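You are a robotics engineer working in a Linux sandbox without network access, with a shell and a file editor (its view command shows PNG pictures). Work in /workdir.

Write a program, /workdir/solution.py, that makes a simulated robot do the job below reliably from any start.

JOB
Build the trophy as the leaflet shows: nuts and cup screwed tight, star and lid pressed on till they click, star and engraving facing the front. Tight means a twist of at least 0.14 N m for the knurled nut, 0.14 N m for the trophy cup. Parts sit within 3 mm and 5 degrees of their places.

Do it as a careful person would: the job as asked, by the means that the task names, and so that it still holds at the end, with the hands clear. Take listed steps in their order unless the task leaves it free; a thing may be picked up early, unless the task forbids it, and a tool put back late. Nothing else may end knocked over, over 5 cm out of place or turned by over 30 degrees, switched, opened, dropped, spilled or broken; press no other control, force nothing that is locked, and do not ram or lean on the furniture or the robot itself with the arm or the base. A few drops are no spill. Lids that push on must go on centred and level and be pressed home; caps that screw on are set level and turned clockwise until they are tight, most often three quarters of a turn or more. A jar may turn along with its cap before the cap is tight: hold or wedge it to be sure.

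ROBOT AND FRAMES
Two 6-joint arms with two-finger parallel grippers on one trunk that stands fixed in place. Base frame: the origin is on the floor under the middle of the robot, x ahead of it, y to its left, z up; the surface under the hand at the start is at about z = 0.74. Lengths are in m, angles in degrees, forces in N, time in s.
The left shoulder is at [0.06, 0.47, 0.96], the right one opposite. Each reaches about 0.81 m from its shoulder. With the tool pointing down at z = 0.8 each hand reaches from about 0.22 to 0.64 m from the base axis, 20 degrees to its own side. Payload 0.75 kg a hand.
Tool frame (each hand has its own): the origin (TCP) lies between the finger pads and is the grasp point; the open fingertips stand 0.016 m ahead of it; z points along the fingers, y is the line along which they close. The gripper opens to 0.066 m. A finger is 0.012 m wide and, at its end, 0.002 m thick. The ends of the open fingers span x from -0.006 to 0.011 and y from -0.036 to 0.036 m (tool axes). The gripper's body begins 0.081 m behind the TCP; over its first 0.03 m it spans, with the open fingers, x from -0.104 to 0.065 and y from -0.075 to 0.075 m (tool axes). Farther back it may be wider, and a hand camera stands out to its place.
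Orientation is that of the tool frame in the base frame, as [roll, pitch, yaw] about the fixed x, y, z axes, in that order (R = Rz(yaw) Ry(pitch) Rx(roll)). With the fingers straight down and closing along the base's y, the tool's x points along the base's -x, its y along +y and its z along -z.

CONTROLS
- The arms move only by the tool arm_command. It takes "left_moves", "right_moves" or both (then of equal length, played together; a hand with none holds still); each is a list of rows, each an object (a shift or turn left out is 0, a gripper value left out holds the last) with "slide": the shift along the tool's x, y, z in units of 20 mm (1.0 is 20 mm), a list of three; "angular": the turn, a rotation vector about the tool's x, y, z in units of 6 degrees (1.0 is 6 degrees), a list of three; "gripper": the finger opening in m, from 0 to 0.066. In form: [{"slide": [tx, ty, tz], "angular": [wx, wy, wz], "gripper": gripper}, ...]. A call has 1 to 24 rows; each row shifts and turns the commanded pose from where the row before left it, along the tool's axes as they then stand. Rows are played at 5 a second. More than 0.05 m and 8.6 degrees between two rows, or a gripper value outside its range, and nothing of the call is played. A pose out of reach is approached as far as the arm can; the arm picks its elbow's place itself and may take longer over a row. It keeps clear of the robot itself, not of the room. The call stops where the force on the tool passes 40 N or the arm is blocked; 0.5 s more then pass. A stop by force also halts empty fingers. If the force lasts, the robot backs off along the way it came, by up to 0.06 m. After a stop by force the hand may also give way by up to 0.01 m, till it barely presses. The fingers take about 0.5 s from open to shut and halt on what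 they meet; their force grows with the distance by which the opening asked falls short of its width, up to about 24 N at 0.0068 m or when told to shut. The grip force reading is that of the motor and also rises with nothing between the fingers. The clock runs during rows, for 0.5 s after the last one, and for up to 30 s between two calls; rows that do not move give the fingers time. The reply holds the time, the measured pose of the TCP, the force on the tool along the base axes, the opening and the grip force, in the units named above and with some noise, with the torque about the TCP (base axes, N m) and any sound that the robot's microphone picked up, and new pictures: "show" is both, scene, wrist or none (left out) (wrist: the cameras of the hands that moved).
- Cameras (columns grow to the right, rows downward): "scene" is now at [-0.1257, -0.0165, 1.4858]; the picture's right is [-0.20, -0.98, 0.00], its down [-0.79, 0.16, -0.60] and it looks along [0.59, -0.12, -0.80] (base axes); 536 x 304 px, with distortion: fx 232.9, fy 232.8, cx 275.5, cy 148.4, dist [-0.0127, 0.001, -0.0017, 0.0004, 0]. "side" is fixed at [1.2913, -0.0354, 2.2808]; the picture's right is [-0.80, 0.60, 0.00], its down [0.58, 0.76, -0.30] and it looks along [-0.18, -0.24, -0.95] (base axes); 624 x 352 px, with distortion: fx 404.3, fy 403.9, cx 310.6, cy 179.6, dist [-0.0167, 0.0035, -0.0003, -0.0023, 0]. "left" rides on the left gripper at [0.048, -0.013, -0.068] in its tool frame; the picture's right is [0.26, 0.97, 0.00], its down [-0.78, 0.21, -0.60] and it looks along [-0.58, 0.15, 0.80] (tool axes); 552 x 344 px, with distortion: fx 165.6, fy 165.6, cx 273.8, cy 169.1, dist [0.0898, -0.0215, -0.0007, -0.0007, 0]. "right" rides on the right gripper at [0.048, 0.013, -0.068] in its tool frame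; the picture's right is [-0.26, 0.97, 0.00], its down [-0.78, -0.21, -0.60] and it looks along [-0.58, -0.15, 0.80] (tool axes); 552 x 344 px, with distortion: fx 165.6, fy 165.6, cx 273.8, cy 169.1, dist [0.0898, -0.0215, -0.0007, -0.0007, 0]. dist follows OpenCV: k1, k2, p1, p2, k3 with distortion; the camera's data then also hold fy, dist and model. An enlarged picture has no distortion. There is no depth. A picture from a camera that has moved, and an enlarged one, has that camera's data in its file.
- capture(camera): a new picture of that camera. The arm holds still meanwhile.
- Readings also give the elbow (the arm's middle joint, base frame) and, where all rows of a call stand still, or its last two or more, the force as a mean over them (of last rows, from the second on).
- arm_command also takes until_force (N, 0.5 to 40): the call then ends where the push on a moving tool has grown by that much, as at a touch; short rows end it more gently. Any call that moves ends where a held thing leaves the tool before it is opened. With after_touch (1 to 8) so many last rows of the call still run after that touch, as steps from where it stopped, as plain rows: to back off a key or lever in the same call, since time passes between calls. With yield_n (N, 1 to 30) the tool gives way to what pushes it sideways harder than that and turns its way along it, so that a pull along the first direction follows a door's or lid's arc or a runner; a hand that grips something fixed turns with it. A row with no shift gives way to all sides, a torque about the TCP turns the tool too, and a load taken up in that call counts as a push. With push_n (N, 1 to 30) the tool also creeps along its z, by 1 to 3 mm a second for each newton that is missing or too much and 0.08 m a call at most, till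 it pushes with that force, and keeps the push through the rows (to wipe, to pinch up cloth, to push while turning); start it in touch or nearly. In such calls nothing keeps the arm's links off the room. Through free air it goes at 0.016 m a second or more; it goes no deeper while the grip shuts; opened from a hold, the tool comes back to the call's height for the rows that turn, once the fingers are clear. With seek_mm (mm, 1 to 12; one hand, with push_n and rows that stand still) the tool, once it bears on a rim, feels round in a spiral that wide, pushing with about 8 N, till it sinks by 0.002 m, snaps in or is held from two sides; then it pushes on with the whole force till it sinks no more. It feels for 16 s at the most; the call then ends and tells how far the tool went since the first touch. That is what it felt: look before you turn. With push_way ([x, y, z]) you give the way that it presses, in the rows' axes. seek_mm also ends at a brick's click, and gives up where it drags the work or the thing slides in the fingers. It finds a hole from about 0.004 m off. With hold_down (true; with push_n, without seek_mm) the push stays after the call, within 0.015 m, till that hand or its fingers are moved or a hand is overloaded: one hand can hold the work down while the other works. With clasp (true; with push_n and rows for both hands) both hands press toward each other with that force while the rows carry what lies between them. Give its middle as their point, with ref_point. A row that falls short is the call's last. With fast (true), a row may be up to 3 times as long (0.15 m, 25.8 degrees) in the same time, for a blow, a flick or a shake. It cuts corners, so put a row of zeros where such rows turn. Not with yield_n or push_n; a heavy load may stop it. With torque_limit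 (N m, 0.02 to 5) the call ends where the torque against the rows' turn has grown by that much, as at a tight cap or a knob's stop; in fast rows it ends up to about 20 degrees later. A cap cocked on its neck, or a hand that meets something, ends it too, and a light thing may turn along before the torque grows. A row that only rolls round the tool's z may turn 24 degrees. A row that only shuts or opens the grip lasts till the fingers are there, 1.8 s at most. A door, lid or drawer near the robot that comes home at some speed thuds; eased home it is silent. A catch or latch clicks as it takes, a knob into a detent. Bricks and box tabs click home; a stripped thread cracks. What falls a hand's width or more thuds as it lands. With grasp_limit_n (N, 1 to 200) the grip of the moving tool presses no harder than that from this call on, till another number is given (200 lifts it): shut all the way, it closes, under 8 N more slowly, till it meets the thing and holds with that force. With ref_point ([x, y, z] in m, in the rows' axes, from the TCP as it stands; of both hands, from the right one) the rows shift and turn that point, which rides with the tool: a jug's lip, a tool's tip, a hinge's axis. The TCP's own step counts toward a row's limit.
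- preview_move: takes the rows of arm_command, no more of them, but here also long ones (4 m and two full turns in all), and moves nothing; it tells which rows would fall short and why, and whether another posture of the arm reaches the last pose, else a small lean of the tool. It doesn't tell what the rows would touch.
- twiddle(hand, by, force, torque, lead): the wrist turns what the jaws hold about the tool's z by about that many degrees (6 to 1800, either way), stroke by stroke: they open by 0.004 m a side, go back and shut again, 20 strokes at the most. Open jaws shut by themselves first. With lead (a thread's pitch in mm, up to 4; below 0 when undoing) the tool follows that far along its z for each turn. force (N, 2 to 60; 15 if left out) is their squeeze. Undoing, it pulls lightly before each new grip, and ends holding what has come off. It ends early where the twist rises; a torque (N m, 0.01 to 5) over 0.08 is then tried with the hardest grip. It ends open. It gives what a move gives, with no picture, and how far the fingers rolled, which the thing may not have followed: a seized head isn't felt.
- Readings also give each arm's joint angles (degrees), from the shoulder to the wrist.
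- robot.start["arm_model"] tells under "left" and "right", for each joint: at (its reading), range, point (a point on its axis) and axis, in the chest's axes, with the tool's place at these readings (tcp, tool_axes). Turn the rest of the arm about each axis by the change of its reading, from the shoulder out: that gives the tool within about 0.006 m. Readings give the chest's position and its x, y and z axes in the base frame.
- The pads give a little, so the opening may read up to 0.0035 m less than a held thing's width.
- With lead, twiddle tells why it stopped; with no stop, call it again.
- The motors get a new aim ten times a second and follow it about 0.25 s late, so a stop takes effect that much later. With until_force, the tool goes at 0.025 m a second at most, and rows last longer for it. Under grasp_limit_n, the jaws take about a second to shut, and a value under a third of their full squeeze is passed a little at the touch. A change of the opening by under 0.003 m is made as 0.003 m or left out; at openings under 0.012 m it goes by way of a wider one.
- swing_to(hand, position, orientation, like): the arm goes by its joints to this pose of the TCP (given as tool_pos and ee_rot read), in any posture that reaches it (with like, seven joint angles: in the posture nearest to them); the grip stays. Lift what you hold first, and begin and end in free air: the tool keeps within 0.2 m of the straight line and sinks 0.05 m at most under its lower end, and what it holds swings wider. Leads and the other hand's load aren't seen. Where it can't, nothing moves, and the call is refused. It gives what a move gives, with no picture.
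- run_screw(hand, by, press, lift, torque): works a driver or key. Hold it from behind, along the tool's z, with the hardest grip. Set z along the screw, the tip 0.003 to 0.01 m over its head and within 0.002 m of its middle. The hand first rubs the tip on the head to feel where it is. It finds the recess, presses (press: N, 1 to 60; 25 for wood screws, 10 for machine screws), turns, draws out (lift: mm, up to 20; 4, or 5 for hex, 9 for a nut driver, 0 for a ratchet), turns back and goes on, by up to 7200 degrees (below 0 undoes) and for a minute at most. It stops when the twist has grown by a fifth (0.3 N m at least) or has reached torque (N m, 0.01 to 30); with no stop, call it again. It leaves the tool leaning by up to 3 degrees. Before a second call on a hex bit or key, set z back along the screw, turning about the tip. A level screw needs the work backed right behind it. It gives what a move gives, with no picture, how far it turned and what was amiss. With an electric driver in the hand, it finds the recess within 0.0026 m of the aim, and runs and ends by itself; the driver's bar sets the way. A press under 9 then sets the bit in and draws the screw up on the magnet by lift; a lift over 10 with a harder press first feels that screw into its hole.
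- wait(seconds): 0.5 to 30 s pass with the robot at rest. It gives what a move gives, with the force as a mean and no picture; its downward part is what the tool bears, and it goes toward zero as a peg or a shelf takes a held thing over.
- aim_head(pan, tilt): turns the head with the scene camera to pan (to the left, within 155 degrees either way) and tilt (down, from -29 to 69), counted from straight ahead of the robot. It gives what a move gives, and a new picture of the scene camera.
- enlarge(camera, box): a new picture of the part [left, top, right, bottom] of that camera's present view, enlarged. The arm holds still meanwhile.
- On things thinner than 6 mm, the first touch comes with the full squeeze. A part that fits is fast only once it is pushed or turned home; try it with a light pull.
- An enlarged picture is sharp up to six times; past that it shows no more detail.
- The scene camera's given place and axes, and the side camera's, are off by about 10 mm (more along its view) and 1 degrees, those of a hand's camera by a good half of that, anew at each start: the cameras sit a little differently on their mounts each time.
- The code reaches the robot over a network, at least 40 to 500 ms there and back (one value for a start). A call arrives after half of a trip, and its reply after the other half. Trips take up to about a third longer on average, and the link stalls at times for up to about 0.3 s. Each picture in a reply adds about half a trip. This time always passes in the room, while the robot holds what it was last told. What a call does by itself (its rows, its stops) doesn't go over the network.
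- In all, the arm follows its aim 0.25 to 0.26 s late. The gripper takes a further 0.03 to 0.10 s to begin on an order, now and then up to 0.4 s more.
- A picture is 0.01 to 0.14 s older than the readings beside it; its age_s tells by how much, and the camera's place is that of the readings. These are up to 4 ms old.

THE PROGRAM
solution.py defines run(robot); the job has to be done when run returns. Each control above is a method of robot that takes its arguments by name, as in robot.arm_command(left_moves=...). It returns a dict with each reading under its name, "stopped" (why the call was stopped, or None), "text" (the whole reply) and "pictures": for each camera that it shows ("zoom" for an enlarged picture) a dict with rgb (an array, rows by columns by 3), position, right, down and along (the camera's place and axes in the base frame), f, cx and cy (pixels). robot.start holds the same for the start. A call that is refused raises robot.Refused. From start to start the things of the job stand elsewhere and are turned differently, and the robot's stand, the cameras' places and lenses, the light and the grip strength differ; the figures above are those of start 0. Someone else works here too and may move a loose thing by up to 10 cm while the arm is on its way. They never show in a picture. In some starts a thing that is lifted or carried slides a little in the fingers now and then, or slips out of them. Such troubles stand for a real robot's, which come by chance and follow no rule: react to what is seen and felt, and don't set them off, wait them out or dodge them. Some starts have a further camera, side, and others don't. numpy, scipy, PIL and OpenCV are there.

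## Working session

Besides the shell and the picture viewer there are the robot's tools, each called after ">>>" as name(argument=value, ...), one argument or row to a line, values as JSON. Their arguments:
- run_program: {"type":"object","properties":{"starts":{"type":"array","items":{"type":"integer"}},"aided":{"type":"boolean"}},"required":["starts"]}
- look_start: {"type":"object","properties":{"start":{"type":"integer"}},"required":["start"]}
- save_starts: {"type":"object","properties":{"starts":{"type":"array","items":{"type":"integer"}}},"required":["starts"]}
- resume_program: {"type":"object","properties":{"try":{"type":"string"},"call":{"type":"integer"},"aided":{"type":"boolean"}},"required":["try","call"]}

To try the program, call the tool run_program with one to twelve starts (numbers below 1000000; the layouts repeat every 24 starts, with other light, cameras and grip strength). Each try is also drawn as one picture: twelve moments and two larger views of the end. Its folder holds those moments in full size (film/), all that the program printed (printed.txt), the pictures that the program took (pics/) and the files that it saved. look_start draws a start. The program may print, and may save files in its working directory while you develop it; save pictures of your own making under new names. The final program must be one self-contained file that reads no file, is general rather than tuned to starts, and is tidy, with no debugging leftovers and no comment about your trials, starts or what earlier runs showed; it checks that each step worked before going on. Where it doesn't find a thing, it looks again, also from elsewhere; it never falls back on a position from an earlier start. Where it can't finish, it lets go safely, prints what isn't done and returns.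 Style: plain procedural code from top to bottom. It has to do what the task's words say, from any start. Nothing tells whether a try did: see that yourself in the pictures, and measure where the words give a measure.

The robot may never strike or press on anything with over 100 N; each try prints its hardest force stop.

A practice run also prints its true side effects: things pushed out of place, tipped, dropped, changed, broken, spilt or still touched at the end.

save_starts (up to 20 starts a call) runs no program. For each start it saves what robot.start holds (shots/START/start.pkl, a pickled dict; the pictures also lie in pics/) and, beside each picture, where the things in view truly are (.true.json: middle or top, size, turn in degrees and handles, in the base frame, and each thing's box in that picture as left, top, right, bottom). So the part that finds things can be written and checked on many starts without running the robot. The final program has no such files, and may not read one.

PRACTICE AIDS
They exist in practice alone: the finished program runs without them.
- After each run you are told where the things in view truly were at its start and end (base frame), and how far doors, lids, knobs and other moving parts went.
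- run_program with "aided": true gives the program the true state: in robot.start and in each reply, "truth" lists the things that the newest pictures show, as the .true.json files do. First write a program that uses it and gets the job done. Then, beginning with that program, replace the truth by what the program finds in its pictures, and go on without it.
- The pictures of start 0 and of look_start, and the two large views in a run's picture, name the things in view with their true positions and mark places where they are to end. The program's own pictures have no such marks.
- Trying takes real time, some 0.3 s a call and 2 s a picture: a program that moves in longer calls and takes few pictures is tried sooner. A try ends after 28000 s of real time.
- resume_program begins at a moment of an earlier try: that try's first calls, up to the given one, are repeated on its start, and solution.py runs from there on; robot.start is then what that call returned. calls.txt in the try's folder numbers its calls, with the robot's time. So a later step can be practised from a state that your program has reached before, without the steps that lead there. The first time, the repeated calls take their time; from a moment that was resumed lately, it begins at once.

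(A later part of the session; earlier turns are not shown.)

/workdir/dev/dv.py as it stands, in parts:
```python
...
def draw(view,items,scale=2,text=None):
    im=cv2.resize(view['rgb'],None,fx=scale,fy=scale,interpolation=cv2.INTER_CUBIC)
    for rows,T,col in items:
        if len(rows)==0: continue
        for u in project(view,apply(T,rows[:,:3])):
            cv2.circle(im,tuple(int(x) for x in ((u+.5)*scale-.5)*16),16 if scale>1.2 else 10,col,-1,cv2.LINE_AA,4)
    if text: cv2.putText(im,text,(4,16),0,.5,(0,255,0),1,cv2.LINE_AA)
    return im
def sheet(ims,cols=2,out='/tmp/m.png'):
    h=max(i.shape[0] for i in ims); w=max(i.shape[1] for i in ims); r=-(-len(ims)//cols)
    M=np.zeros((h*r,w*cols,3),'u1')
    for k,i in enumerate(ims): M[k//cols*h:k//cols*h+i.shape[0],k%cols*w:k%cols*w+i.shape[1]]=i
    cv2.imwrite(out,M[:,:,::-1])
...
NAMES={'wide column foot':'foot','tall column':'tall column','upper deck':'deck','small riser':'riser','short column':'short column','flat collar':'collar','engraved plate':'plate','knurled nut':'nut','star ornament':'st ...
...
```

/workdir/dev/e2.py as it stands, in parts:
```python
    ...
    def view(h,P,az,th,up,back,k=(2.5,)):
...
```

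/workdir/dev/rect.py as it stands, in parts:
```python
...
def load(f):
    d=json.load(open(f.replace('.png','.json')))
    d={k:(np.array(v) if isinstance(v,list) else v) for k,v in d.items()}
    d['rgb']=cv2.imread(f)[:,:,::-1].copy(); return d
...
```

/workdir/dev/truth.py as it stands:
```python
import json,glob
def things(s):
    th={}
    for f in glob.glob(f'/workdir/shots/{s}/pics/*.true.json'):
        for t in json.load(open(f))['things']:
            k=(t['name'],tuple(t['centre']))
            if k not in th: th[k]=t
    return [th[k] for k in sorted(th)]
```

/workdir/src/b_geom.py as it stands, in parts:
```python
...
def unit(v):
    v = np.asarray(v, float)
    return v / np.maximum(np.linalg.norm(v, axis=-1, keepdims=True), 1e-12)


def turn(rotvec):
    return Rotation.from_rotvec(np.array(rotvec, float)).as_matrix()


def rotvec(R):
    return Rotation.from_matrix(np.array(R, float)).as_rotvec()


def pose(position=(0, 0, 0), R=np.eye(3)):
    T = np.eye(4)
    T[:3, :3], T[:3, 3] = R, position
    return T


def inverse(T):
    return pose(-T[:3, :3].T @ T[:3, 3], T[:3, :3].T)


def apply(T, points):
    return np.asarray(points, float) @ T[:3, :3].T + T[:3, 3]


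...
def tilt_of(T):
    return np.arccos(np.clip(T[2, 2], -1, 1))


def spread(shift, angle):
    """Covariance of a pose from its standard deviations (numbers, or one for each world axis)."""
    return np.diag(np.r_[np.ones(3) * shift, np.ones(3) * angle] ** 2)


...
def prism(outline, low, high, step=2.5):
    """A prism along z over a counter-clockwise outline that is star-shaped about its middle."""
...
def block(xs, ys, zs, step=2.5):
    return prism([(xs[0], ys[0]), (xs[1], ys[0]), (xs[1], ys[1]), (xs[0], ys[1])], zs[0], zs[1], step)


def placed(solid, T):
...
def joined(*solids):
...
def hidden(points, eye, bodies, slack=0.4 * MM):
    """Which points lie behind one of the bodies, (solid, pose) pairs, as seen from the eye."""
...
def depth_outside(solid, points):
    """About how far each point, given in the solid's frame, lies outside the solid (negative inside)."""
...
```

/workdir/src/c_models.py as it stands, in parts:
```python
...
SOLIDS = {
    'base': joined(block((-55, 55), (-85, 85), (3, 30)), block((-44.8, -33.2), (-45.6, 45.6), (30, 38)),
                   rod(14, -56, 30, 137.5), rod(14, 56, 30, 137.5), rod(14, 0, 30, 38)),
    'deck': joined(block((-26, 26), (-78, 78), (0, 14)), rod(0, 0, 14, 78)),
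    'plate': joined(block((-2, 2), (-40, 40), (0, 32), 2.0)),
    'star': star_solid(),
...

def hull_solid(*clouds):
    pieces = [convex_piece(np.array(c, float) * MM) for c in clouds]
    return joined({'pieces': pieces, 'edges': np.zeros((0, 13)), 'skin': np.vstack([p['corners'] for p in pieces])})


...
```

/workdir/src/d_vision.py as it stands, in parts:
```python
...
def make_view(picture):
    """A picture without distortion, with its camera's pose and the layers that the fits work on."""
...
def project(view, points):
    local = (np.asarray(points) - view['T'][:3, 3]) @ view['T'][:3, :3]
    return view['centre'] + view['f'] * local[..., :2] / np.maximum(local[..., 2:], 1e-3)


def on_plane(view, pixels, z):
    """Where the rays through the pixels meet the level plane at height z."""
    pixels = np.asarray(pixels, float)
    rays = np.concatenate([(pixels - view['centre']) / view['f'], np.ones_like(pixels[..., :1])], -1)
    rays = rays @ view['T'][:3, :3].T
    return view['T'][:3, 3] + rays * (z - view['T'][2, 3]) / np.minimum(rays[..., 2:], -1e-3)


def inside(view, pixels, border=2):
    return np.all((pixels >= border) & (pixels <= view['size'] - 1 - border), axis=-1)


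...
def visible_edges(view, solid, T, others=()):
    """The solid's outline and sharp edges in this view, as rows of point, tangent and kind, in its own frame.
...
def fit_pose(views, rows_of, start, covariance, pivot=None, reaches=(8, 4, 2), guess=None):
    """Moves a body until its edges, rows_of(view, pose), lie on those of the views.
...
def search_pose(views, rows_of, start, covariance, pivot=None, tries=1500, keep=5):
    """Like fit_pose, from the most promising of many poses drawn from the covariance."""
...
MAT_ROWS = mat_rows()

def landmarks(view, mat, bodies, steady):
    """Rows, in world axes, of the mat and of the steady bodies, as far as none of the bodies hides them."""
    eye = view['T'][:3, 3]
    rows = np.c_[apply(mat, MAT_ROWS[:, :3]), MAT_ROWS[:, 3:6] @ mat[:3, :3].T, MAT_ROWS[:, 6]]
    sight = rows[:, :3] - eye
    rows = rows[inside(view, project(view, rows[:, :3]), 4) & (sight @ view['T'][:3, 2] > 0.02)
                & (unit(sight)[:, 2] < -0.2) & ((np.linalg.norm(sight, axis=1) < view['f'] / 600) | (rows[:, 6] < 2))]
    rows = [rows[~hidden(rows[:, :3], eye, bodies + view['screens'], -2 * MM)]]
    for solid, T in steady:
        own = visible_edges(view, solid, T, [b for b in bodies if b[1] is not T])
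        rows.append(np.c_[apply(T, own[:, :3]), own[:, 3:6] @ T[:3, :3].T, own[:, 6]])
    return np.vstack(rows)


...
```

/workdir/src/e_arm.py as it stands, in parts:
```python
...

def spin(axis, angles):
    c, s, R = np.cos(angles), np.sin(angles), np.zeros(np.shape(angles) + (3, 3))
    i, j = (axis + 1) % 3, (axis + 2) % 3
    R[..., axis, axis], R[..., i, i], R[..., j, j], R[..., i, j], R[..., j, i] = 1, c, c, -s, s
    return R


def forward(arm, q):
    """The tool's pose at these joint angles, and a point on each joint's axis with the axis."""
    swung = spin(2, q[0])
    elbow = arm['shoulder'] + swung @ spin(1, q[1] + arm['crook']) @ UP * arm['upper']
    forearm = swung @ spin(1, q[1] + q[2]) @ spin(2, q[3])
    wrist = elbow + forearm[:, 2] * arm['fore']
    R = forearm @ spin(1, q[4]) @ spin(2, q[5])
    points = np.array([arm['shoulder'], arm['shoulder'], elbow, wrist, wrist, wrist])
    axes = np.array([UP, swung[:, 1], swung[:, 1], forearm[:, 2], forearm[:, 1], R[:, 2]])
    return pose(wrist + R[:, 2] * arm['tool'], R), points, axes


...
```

View /tmp/m.png

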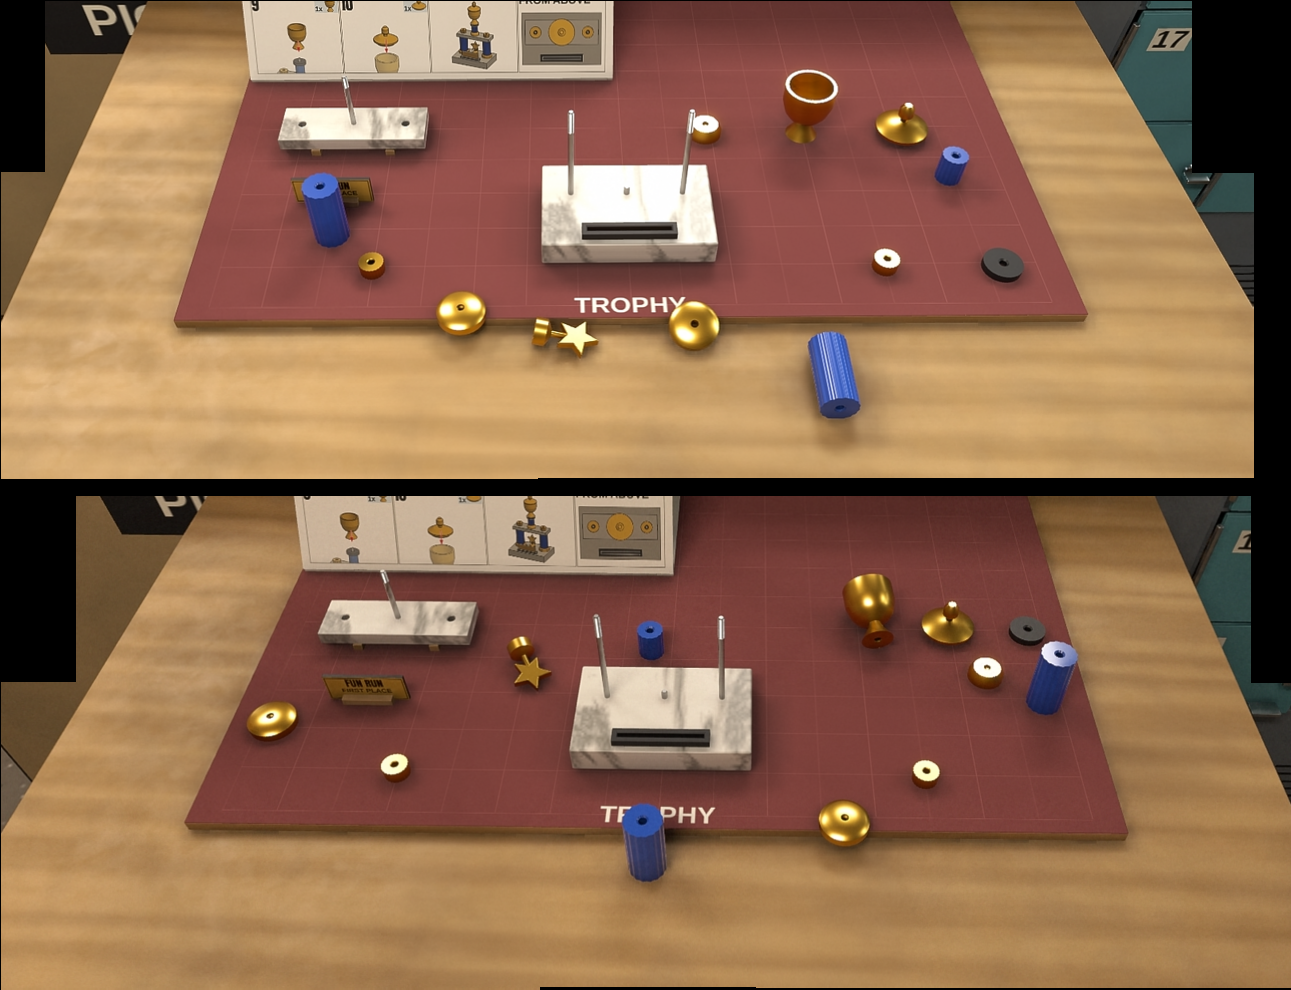

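View /tmp/a.png

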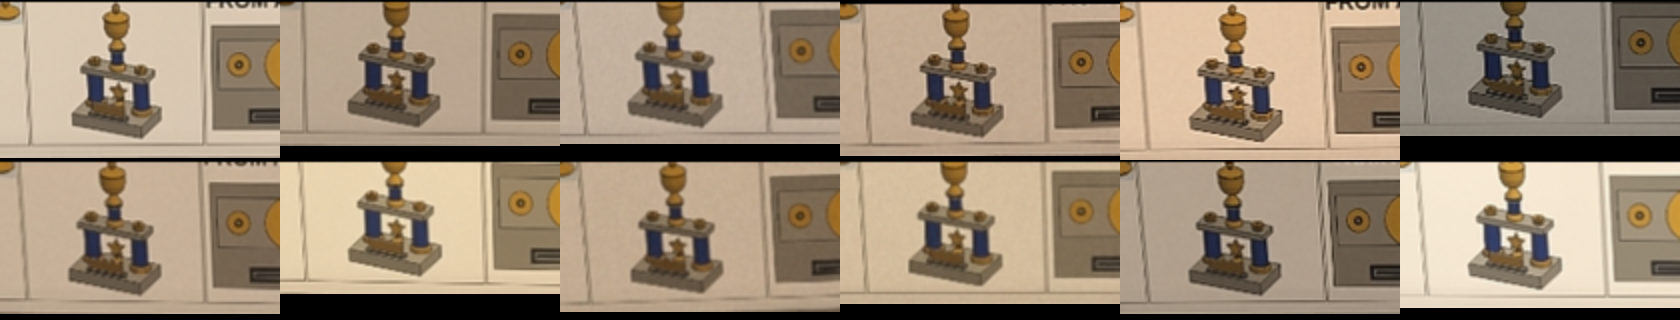

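```bash
cd /workdir; cp -r src src_old; cat > src/a_head.py <<'E'
"""Builds the trophy with two soft arms, steered by the head camera and the hand cameras.

The mat's printed grid is the ruler of the job: every picture is registered against it, which gives the true pose
of the camera and so of the hand. Parts are found and measured by fitting their outlines to the edges in pictures.
Poses are 4 x 4 matrices in the mat's frame: its origin is the middle of the mat's top, x points away from the robot.
"""
import cv2
import numpy as np
from scipy.spatial import ConvexHull
from scipy.spatial.transform import Rotation

MM = 0.001
DEG = np.pi / 180
UP = np.array([0.0, 0.0, 1.0])
TABLE_HEIGHT = 0.740
TABLE_Z = -0.012
MAT_HALF = np.array([0.265, 0.430])
GRID = 0.050


E
python - <<'E'
s=open('/workdir/src/d_vision.py').read()
a=s.index("def landmarks")
s=s[:a]+'''def landmarks(view, bodies, steady):
    """Rows, in world axes, of the mat and of the steady bodies, as far as none of the bodies hides them."""
    eye = view['T'][:3, 3]
    sight = MAT_ROWS[:, :3] - eye
    rows = MAT_ROWS[inside(view, project(view, MAT_ROWS[:, :3]), 4) & (sight @ view['T'][:3, 2] > 0.02)
                    & (unit(sight)[:, 2] < -0.2)
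                    & ((np.linalg.norm(sight, axis=1) < view['f'] / 600) | (MAT_ROWS[:, 6] < 2))]
    rows = [rows[~hidden(rows[:, :3], eye, bodies + view['screens'], -2 * MM)]]
    for solid, T in steady:
        own = visible_edges(view, solid, T, [b for b in bodies if b[1] is not T])
        rows.append(np.c_[apply(T, own[:, :3]), own[:, 3:6] @ T[:3, :3].T, own[:, 6]])
    return np.vstack(rows)


def corrected(view, correction):
    return dict(view, T=correction @ view['T'], screens=[(s, correction @ T) for s, T in view['screens']])


def register(view, bodies, steady, covariance, pivot, tries):
    """Finds the correction that the camera's pose needs for the mat and the steady bodies to lie where they are seen."""
    def rows_of(seen, world):
        return landmarks(corrected(seen, inverse(world)), bodies, steady)

    fit = search_pose([view], rows_of, np.eye(4), covariance, pivot, tries, 1 + tries // 500)
    return dict(fit, correction=inverse(fit['T']))


def fit_solid(view, solid, T, covariance, others=(), tries=0):
    """Fits a solid to a view, by a search if tries are given; the covariance is about the solid's middle."""
    def rows_of(seen, at):
        return visible_edges(seen, solid, at, others)

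    middle = apply(T, solid['middle'])
    if tries:
        return search_pose([view], rows_of, T, covariance, middle, tries, 1 + tries // 500)
    return fit_pose([view], rows_of, T, covariance, middle, (5, 3, 2))


def silhouette(view, bodies):
    mask = np.zeros(view['size'][::-1], np.uint8)
    for solid, T in bodies:
        for piece in solid['pieces']:
            corners = cv2.convexHull((16 * project(view, apply(T, piece['corners'])).clip(-9999, 9999)).astype(np.int32))
            cv2.fillConvexPoly(mask, corners, 1, cv2.LINE_8, 4)
    return mask


def window(view, low, high):
    """The part of a view between two pixel corners, for drawing silhouettes, and its slices."""
    low, high = np.clip(low, 0, view['size']).astype(int), np.clip(high, 0, view['size']).astype(int)
    return dict(view, centre=view['centre'] - low, size=high - low), np.s_[low[1]:high[1], low[0]:high[0]]


def stitched(pictures):
    """One picture from enlargements that were all taken from one place."""
    def lens(p):
        return np.array([[p['f'], 0, p['cx']], [0, p['f'], p['cy']], [0, 0, 1]]) @ [p['right'], p['down'], p['along']]

    first = pictures[0]
    maps = [lens(first) @ np.linalg.inv(lens(p)) for p in pictures]
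    height, width = first['rgb'].shape[:2]
    frame = np.array([[[0, 0], [width, 0], [width, height], [0, height]]], float)
    corners = np.vstack([cv2.perspectiveTransform(frame, H)[0] for H in maps])
    low, size = corners.min(0), np.ptp(corners, axis=0).astype(int)
    fade = np.outer(*[np.minimum(np.arange(n), np.arange(n)[::-1]).clip(0, 30) for n in (height, width)])
    total = sum(cv2.warpPerspective(np.dstack([p['rgb'] * fade[..., None], fade]).astype(np.float32),
                                    np.array([[1, 0, -low[0]], [0, 1, -low[1]], [0, 0, 1]]) @ H, tuple(size.tolist()))
                for p, H in zip(pictures, maps))
    rgb = (total[..., :3] / np.maximum(total[..., 3:], 1e-3)).clip(0, 255).astype(np.uint8)
    return dict(first, rgb=rgb, cx=first['cx'] - low[0], cy=first['cy'] - low[1])


'''
open('/workdir/src/d_vision.py','w').write(s)
s=open('/workdir/src/e_arm.py').read()
a=s.index("def spin"); b=s.index("def forward"); sp=s[a:b]; s=s[:a]+s[b:]
open('/workdir/src/f_arm.py','w').write(s)
import os; os.remove('/workdir/src/e_arm.py')
s=open('/workdir/src/b_geom.py').read().replace("def pose(",sp+"def pose(",1); open('/workdir/src/b_geom.py','w').write(s)
E
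cat > src/e_find.py <<'E'
# ---------------------------------------------------------------- finding the parts

COLOURS = {'base': 'grey', 'deck': 'grey', 'collar': 'grey', 'tall column': 'blue', 'short column': 'blue'}
# The ways in which a part can rest, as tilt and roll in degrees; the rare ones only come about by a fall.
USUAL_RESTS = {'star': [(100, 0), (0, 0)], 'cup': [(0, 0), (78, 0)], 'tall column': [(0, 0), (90, 0)],
               'short column': [(0, 0), (90, 0)]}
RARE_RESTS = {'star': [(80, 90)], 'cup': [(180, 0)], 'lid': [(128, 0)], 'nut': [(90, 0)], 'foot': [(180, 0)],
              'riser': [(180, 0), (90, 0)], 'collar': [(90, 0)], 'plate': [(90, 0)]}
MAT = joined(block(MAT_HALF[0] * np.array([-1000, 1000]), MAT_HALF[1] * np.array([-1000, 1000]), (-40, 0), 50))


def colour_classes(view):
    """Sorts the pixels by their hue beside the mat's: ground (mat or wood), gold, blue, grey and glare."""
    pixels = np.dstack(np.meshgrid(np.arange(view['size'][0]), np.arange(view['size'][1])))
    spots = on_plane(view, pixels, 0)[..., :2]
    on_mat = np.all(np.abs(spots) < MAT_HALF - 3 * MM, axis=2)
    colour = cv2.GaussianBlur(view['colour'], (0, 0), 0.7)
    reference = np.median(colour[view['red']], axis=0) if view['red'].sum() > 500 else np.array([3.2, 0.55, 0.06])
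    light, redness, yellowness = np.moveaxis(colour - reference, 2, 0)
    wood = ~on_mat & (np.abs(redness + yellowness) < 0.17) & (yellowness > 0) & (yellowness < 0.45)
    red = (redness > -0.27) & (np.abs(yellowness) < 0.2)
    pale = (redness <= -0.27) & (np.abs(yellowness) < 0.25) & ~wood
    table = np.all((spots > [-0.55, -0.62]) & (spots < [0.3, 0.62]), axis=2) & view['rgb'].any(2)
    return {'ground': wood | red, 'gold': table & (yellowness >= 0.2) & ~(wood | pale), 'grey': table & pale,
            'blue': table & (yellowness < -0.25), 'glare': pale & (light > 0.45)}


def rests(name, spot):
    """Orientations in which the part may lie near the spot: (rotation, leans on the mat's rim, is rare)."""
    flat = []
    for rare, table in enumerate((USUAL_RESTS.get(name, [(0, 0)]), RARE_RESTS.get(name, []))):
        for tilt, roll in table:
            alike = tilt in (0, 180) and name in ROUND
            half = tilt == 0 or name in REVERSIBLE
            yaws = [0] if alike else np.arange(0, 180 if half else 360, 12)
            flat += [(spin(2, yaw * DEG) @ spin(1, tilt * DEG) @ spin(2, roll * DEG), False, rare) for yaw in yaws]
    over = np.abs(spot[:2]) - MAT_HALF
    if abs(over.max()) > SOLIDS[name]['radius'] + 20 * MM or name in ('base', 'deck', 'plate'):
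        return flat
    hinge = np.cross(UP, np.eye(3)[over.argmax()] * np.sign(spot[over.argmax()]))
    return flat + [(turn(hinge * lean * DEG) @ R, True, rare) for R, _, rare in flat for lean in (14, 28, 40)
                   if not rare and (lean < 30 or R[2, 2] > 0.9)]


def on_sight_line(view, pixel, solid, R, level):
    """The pose that puts the solid's middle at the pixel and its lowest point at the level."""
    offsets = (solid['corners'] - solid['middle']) @ R.T
    return pose(on_plane(view, pixel, level - offsets[:, 2].min()) - R @ solid['middle'], R)


def rested(view, pixel, name, R, leaning):
    """Where on the pixel's line of sight the part can rest in this orientation, or None."""
    solid = SOLIDS[name]
    T = on_sight_line(view, pixel, solid, R, DECK_REST if name == 'deck' else 0)
    if not leaning and np.all(np.abs(apply(T, solid['middle'])[:2]) < MAT_HALF + 3 * MM):
        return T
    T = on_sight_line(view, pixel, solid, R, TABLE_Z)
    gap = depth_outside(MAT, apply(T, solid['skin'])).min()
    return T if gap > -4 * MM and (gap < 3 * MM or not leaning) else None


def evidence_for(view, evidence, solid, T):
    """The area, in square millimetres, over which the evidence speaks for the solid, and its share of the outline."""
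    pixels = project(view, apply(T, solid['corners']))
    part, slices = window(view, pixels.min(0) - 1, pixels.max(0) + 2)
    if part['size'].min() < 3:
        return 0.0, 0.0
    values = evidence[slices][silhouette(part, [(solid, T)]) > 0]
    pixel_size = (apply(T, solid['middle']) - view['T'][:3, 3]) @ view['T'][:3, 2] / view['f'] / MM
    return values.sum() * pixel_size ** 2, values.sum() / max(np.count_nonzero(values), 0.3 * len(values), 1)


def best_guess(view, evidence, box, name, others):
    """The pose of the named part that explains a patch of colour best: its outline's fill first, then its edges."""
    solid, middle = SOLIDS[name], (box[0] + box[1]) / 2
    spot = on_plane(view, middle, 0.01)
    reach = 1.2 * solid['radius'] * view['f'] / max((spot - view['T'][:3, 3]) @ view['T'][:3, 2], 0.05)
    slices = window(view, box[0] - 1.5 * reach, box[1] + 1.5 * reach)[1]
    stamp_view = dict(view, centre=view['centre'] - middle + int(reach), size=np.array([2 * int(reach) + 1] * 2))
    near = np.pad(evidence[slices], int(reach))
    guesses = []
    for R, leaning, rare in rests(name, spot):
        stamp = silhouette(stamp_view, [(solid, on_sight_line(view, middle, solid, R, 0))])
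        scores = cv2.matchTemplate(near, stamp.astype(np.float32), cv2.TM_CCORR)
        _, score, _, at = cv2.minMaxLoc(scores)
        T = rested(view, np.add(at, [slices[1].start, slices[0].start]), name, R, leaning)
        if T is not None and score > 0.12 * stamp.sum():
            guesses.append((score * (0.9 if rare else 1), T, leaning, rare))
    best = {'score': 0.0}
    for _, T, leaning, rare in sorted(guesses, key=lambda guess: -guess[0])[:6]:
        sway = (7 if leaning else 4 if tilt_of(T) > 0.1 else 0.7) * DEG
        fit = fit_solid(view, solid, T, spread([3 * MM, 3 * MM, 0.7 * MM], [sway, sway, 8 * DEG]), others)
        area, fill = evidence_for(view, evidence, solid, fit['T'])
        score = max(area, 0) ** 0.5 * max(fill, 0) * fit['share'] ** 2 * (0.8 if rare else 0.93 if leaning else 1)
        if fill > 0.4 and fit['share'] > 0.4 and score > best['score']:
            best = {'score': score, 'name': name, 'T': fit['T'], 'share': fit['share'], 'fill': fill}
    return best


def find_parts(view, names, known):
    """Looks for the named parts among the patches of colour that the known bodies don't explain."""
    classes, names, bodies, found = colour_classes(view), list(names), list(known), []
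    explained = cv2.dilate(silhouette(view, known + view['screens']), np.ones((3, 3))) > 0
    for group in (['base', 'deck'], ['tall column', 'short column'], ['collar'],
                  ['plate', 'cup', 'lid', 'foot', 'star', 'riser', 'nut']):
        own, guesses = classes[COLOURS.get(group[0], 'gold')], {}
        while set(group) & set(names):
            evidence = np.select([explained, own, classes['ground'], classes['glare']], [0, 1, -1, 0.6], -0.3)
            patches = cv2.morphologyEx((own & ~explained).astype(np.uint8), cv2.MORPH_OPEN, np.ones((2, 2)))
            patches = cv2.morphologyEx(patches, cv2.MORPH_CLOSE, np.ones((5, 5)))
            options = []
            for left, top, width, height, area in cv2.connectedComponentsWithStats(patches)[2][1:]:
                box = np.array([[left, top], [left + width, top + height]])
                size = area ** 0.5 * np.linalg.norm(on_plane(view, box.mean(0), 0) - view['T'][:3, 3]) / view['f']
                for name in sorted(set(group) & set(names)):
                    if 0.25 * SOLIDS[name]['radius'] < size < 0.25:
                        key = (name, left, top, area)
                        if key not in guesses:
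                            guesses[key] = best_guess(view, evidence.astype(np.float32), box, name, bodies)
                        options.append(guesses[key])
            options = [guess for guess in options if guess['score'] > 0]
            if not options:
                break
            best = max(options, key=lambda guess: guess['score'])
            found.append(best)
            names.remove(best['name'])
            bodies.append((SOLIDS[best['name']], best['T']))
            explained |= cv2.dilate(silhouette(view, bodies[-1:]), np.ones((5, 5))) > 0
            middle = apply(best['T'], SOLIDS[best['name']]['middle'])
            guesses = {key: guess for key, guess in guesses.items() if 'T' not in guess
                       or np.linalg.norm(apply(guess['T'], SOLIDS[guess['name']]['middle']) - middle) > 0.1}
    return found


def find_mat(view):
    """The mat's rough pose in the base frame, from the largest red patch on the table; None if there is none."""
    pixels = np.argwhere(view['red'])[:, ::-1]
    spots = on_plane(view, pixels, TABLE_HEIGHT - TABLE_Z)
    mask = np.zeros(view['red'].shape, np.uint8)
    mask[tuple(pixels[(spots[:, 0] > 0.15) & (spots[:, 0] < 1.1) & (np.abs(spots[:, 1]) < 0.8)].T[::-1])] = 1
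    count, labels, stats, _ = cv2.connectedComponentsWithStats(cv2.morphologyEx(mask, cv2.MORPH_OPEN, np.ones((3, 3))))
    if count < 2:
        return None
    spots = on_plane(view, np.argwhere(labels == 1 + stats[1:, 4].argmax())[:, ::-1], TABLE_HEIGHT - TABLE_Z)
    yaw = (cv2.minAreaRect(spots[:, :2].astype(np.float32))[2] + 45) % 90 - 45
    low, high = np.percentile(spots @ spin(2, yaw * DEG), [0.3, 99.7], axis=0)
    if abs(high[1] - low[1] - 2 * MAT_HALF[1]) > 0.08:
        return None
    return pose(spin(2, yaw * DEG) @ [low[0] + MAT_HALF[0], (low[1] + high[1]) / 2, low[2]], spin(2, yaw * DEG))


def find_leaflet(view):
    """A block round the leaflet, which stands on the mat's far half and leans back; None if it isn't seen."""
    pixels = np.argwhere(colour_classes(view)['grey'])[:, ::-1]
    spots = on_plane(view, pixels, 0)
    mask = np.zeros(view['size'][::-1], np.uint8)
    mask[tuple(pixels[(spots[:, 0] > 0) & (np.abs(spots[:, 1]) < MAT_HALF[1] + 0.03)].T[::-1])] = 1
    count, labels, stats, _ = cv2.connectedComponentsWithStats(cv2.morphologyEx(mask, cv2.MORPH_OPEN, np.ones((7, 7))))
    if count < 2:
        return None
    spots = on_plane(view, np.argwhere(labels == 1 + stats[1:, 4].argmax())[:, ::-1], 0) / MM
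    front = np.percentile(spots[:, 0], 1)
    sides = np.percentile(spots[spots[:, 0] < front + 30, 1], [0, 100])
    if sides[1] - sides[0] < 200:
        return None
    upright = prism([(front - 3, 0), (front + 180, 0), (front + 180, 280), (front + 70, 280)], -sides[1], -sides[0], 5)
    return joined(placed(upright, pose(R=spin(0, np.pi / 2))))


E
python - <<'E'
s=open('/workdir/src/c_models.py').read()
s=s.replace("def hull_solid","""ROUND = {'foot', 'tall column', 'short column', 'nut', 'riser', 'collar', 'cup', 'lid'}
REVERSIBLE = {'tall column', 'short column', 'nut', 'collar'}
DECK_REST = 0.008


def hull_solid""").replace("}\n\n\nROUND","}\nROUND")
open('/workdir/src/c_models.py','w').write(s)
E
cat > dev/t_find.py <<'E'
from dv import *
from truth import things
ALL=['star','foot','foot','tall column','tall column','plate','deck','nut','nut','riser','short column','collar','cup','lid']
def survey(s):
    D=pickle.load(open(sorted(glob.glob(f'runs/*_start{s}/log.pkl'),key=lambda f:('010_' in f or '012_' in f))[-1],'rb')); P=D['scene']
    mat=find_mat(make_view(P[0])); v=corrected(make_view(stitched(P[2:])),inverse(mat))
    f=register(v,[],[],spread([.006,.006,.012],1*DEG),np.array([-.15,0,0]),3000); v2=corrected(v,f['correction'])
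    stand=pose(np.r_[(v2['T']-v['T'])[:2,3],0])@inverse(mat)
    leaf=find_leaflet(v2); known=[(leaf,np.eye(4))] if leaf else []
    found=find_parts(v2,['base']+ALL,known)
    return v2,stand,f,leaf,found,D
if __name__=='__main__':
  ims=[]; S=[int(a) for a in sys.argv[1:]] or (0,1,3,4,5,6,7,8,10,11,12,13)
  for s in S:
    t=time.time(); v,stand,f,leaf,found,D=survey(s); t=time.time()-t
    th=[x for x in things(s) if x['name'] in NAMES]; pl=[x for x in th if 'plate' in x['name']][0]['centre']; m=np.array([pl[0]+.11,pl[1]-.3,.752])
    print(s,'t %.1f'%t,'reg',f['share'].round(2),'stand err',(apply(stand,m)*1000).round(),rotvec(stand[:3,:3])[2].round(3),'leaf',(leaf['corners'].min(0)*1000).round(),(leaf['corners'].max(0)*1000).round(),len(found))
    o=[]
    for x in th:
        n=NAMES[x['name']]; c=[(np.linalg.norm(apply(g['T'],SOLIDS[n]['middle'])-(x['centre']-m)),i) for i,g in enumerate(found) if g['name']==n]
        if not c: o.append('MISSING '+n); continue
        d,i=min(c); g=found[i]; dt=tilt_of(g['T'])/DEG-x['tilt']
        if d>.003 or abs(dt)>5 or g['share']<.6 or g['fill']<.65: o.append('%s d%.1f tilt %d/%d sh%.2f fi%.2f'%(n,d*1000,tilt_of(g['T'])/DEG,x['tilt'],g['share'],g['fill']))
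    print('    ','; '.join(o))
    bodies=[(SOLIDS[g['name']],g['T']) for g in found]
    ims.append(draw(v,[(visible_edges(v,S_,T,bodies),T,(0,255,0)) for S_,T in bodies],1.3)[40:560,100:1600])
    pickle.dump((stand,leaf,found,D['start']),open(f'/tmp/found{s}.pkl','wb'))
  sheet(ims[:4],1)
E
python dev/t_find.py
```

```text
0 t 11.8 reg 0.65 stand err [-10.  -6.   0.] -0.008 leaf [81.  4. -0.] [264. 435. 280.] 15
     nut d1.2 tilt 0/0 sh0.75 fi0.60; star d0.3 tilt 98/100 sh0.90 fi0.64; foot d2.6 tilt 29/21 sh0.89 fi0.91
1 t 8.1 reg 0.66 stand err [-6.  7.  0.] 0.011 leaf [81.  2. -0.] [264. 434. 280.] 15
     collar d0.7 tilt 0/0 sh0.89 fi0.64
3 t 7.4 reg 0.65 stand err [  2. -10.   0.] -0.011 leaf [81.  5. -0.] [264. 440. 280.] 15
     plate d5.8 tilt 0/0 sh0.54 fi0.87; star d4.5 tilt 90/90 sh0.86 fi0.63; tall column d0.2 tilt 0/0 sh0.58 fi0.87
4 t 7.4 reg 0.66 stand err [-10.  -7.   0.] -0.013 leaf [81.  4. -0.] [264. 435. 280.] 15
     plate d3.8 tilt 0/0 sh0.60 fi0.88; nut d1.0 tilt 0/0 sh0.76 fi0.62
5 t 7.3 reg 0.67 stand err [4. 1. 0.] -0.001 leaf [81.  5. -0.] [264. 439. 280.] 15
     plate d4.5 tilt 0/0 sh0.67 fi0.89
6 t 8.3 reg 0.67 stand err [11. -7.  0.] 0.001 leaf [80.  6. -0.] [263. 437. 280.] 15
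     plate d4.7 tilt 0/0 sh0.69 fi0.85; collar d3.2 tilt 31/31 sh0.92 fi0.78
7 t 8.0 reg 0.66 stand err [-11.  13.   0.] 0.006 leaf [81.  5. -0.] [264. 439. 280.] 15
     collar d0.8 tilt 0/0 sh0.87 fi0.64
8 t 6.9 reg 0.67 stand err [ 1. 13.  0.] 0.019 leaf [81.  5. -0.] [264. 438. 280.] 15
     nut d1.4 tilt 0/0 sh0.72 fi0.63; nut d1.6 tilt 0/0 sh0.71 fi0.59
10 t 7.6 reg 0.66 stand err [-11. -15.   0.] -0.023 leaf [81.  5. -0.] [264. 437. 280.] 15
     plate d5.6 tilt 0/0 sh0.56 fi0.95
11 t 12.5 reg 0.66 stand err [ 3. -4.  0.] -0.002 leaf [81.  4. -0.] [264. 438. 280.] 15
     plate d3.0 tilt 0/0 sh0.70 fi0.87; nut d1.0 tilt 0/0 sh0.74 fi0.53
12 t 11.4 reg 0.69 stand err [ -2. -14.   0.] -0.014 leaf [81.  5. -0.] [264. 439. 280.] 15
     plate d4.6 tilt 0/0 sh0.68 fi0.85; collar d0.4 tilt 0/0 sh0.88 fi0.65
13 t 12.4 reg 0.67 stand err [-10.   8.   0.] 0.001 leaf [81.  5. -0.] [264. 440. 280.] 15
     plate d5.4 tilt 0/0 sh0.59 fi0.89; tall column d25.4 tilt 97/0 sh0.56 fi1.00
```

```bash
cd /workdir; ls; ls src dev runs | head -120; wc -l src/*.py
```

```text
dev
pics
runs
shots
solution.py
src
src_old
start0
dev:
dv.py
e1.py
e2.py
e3.py
e4.py
e5.py
e6.py
e7.py
explib.py
m1.py
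m10.py
m11.py
m12.py
m13.py
m14.py
m2.py
m3.py
m4.py
m4s.py
m5.py
m6.py
m7.py
m8.py
m9.py
mont.py
rect.py
shape.py
t_find.py
truth.py

runs:
002_start0
003_start0
004_start0
005_start0
006_start0
007_start0
007_start1
007_start2
007_start3
008_start2
008_start9
009_start11
010_start0
010_start1
010_start10
010_start11
010_start12
010_start13
010_start3
010_start4
010_start5
010_start6
010_start7
010_start8
011_start0

src:
a_head.py
b_geom.py
c_models.py
d_vision.py
e_find.py
f_arm.py
   20 src/a_head.py
  219 src/b_geom.py
   83 src/c_models.py
  260 src/d_vision.py
  169 src/e_find.py
   52 src/f_arm.py
  803 total
```

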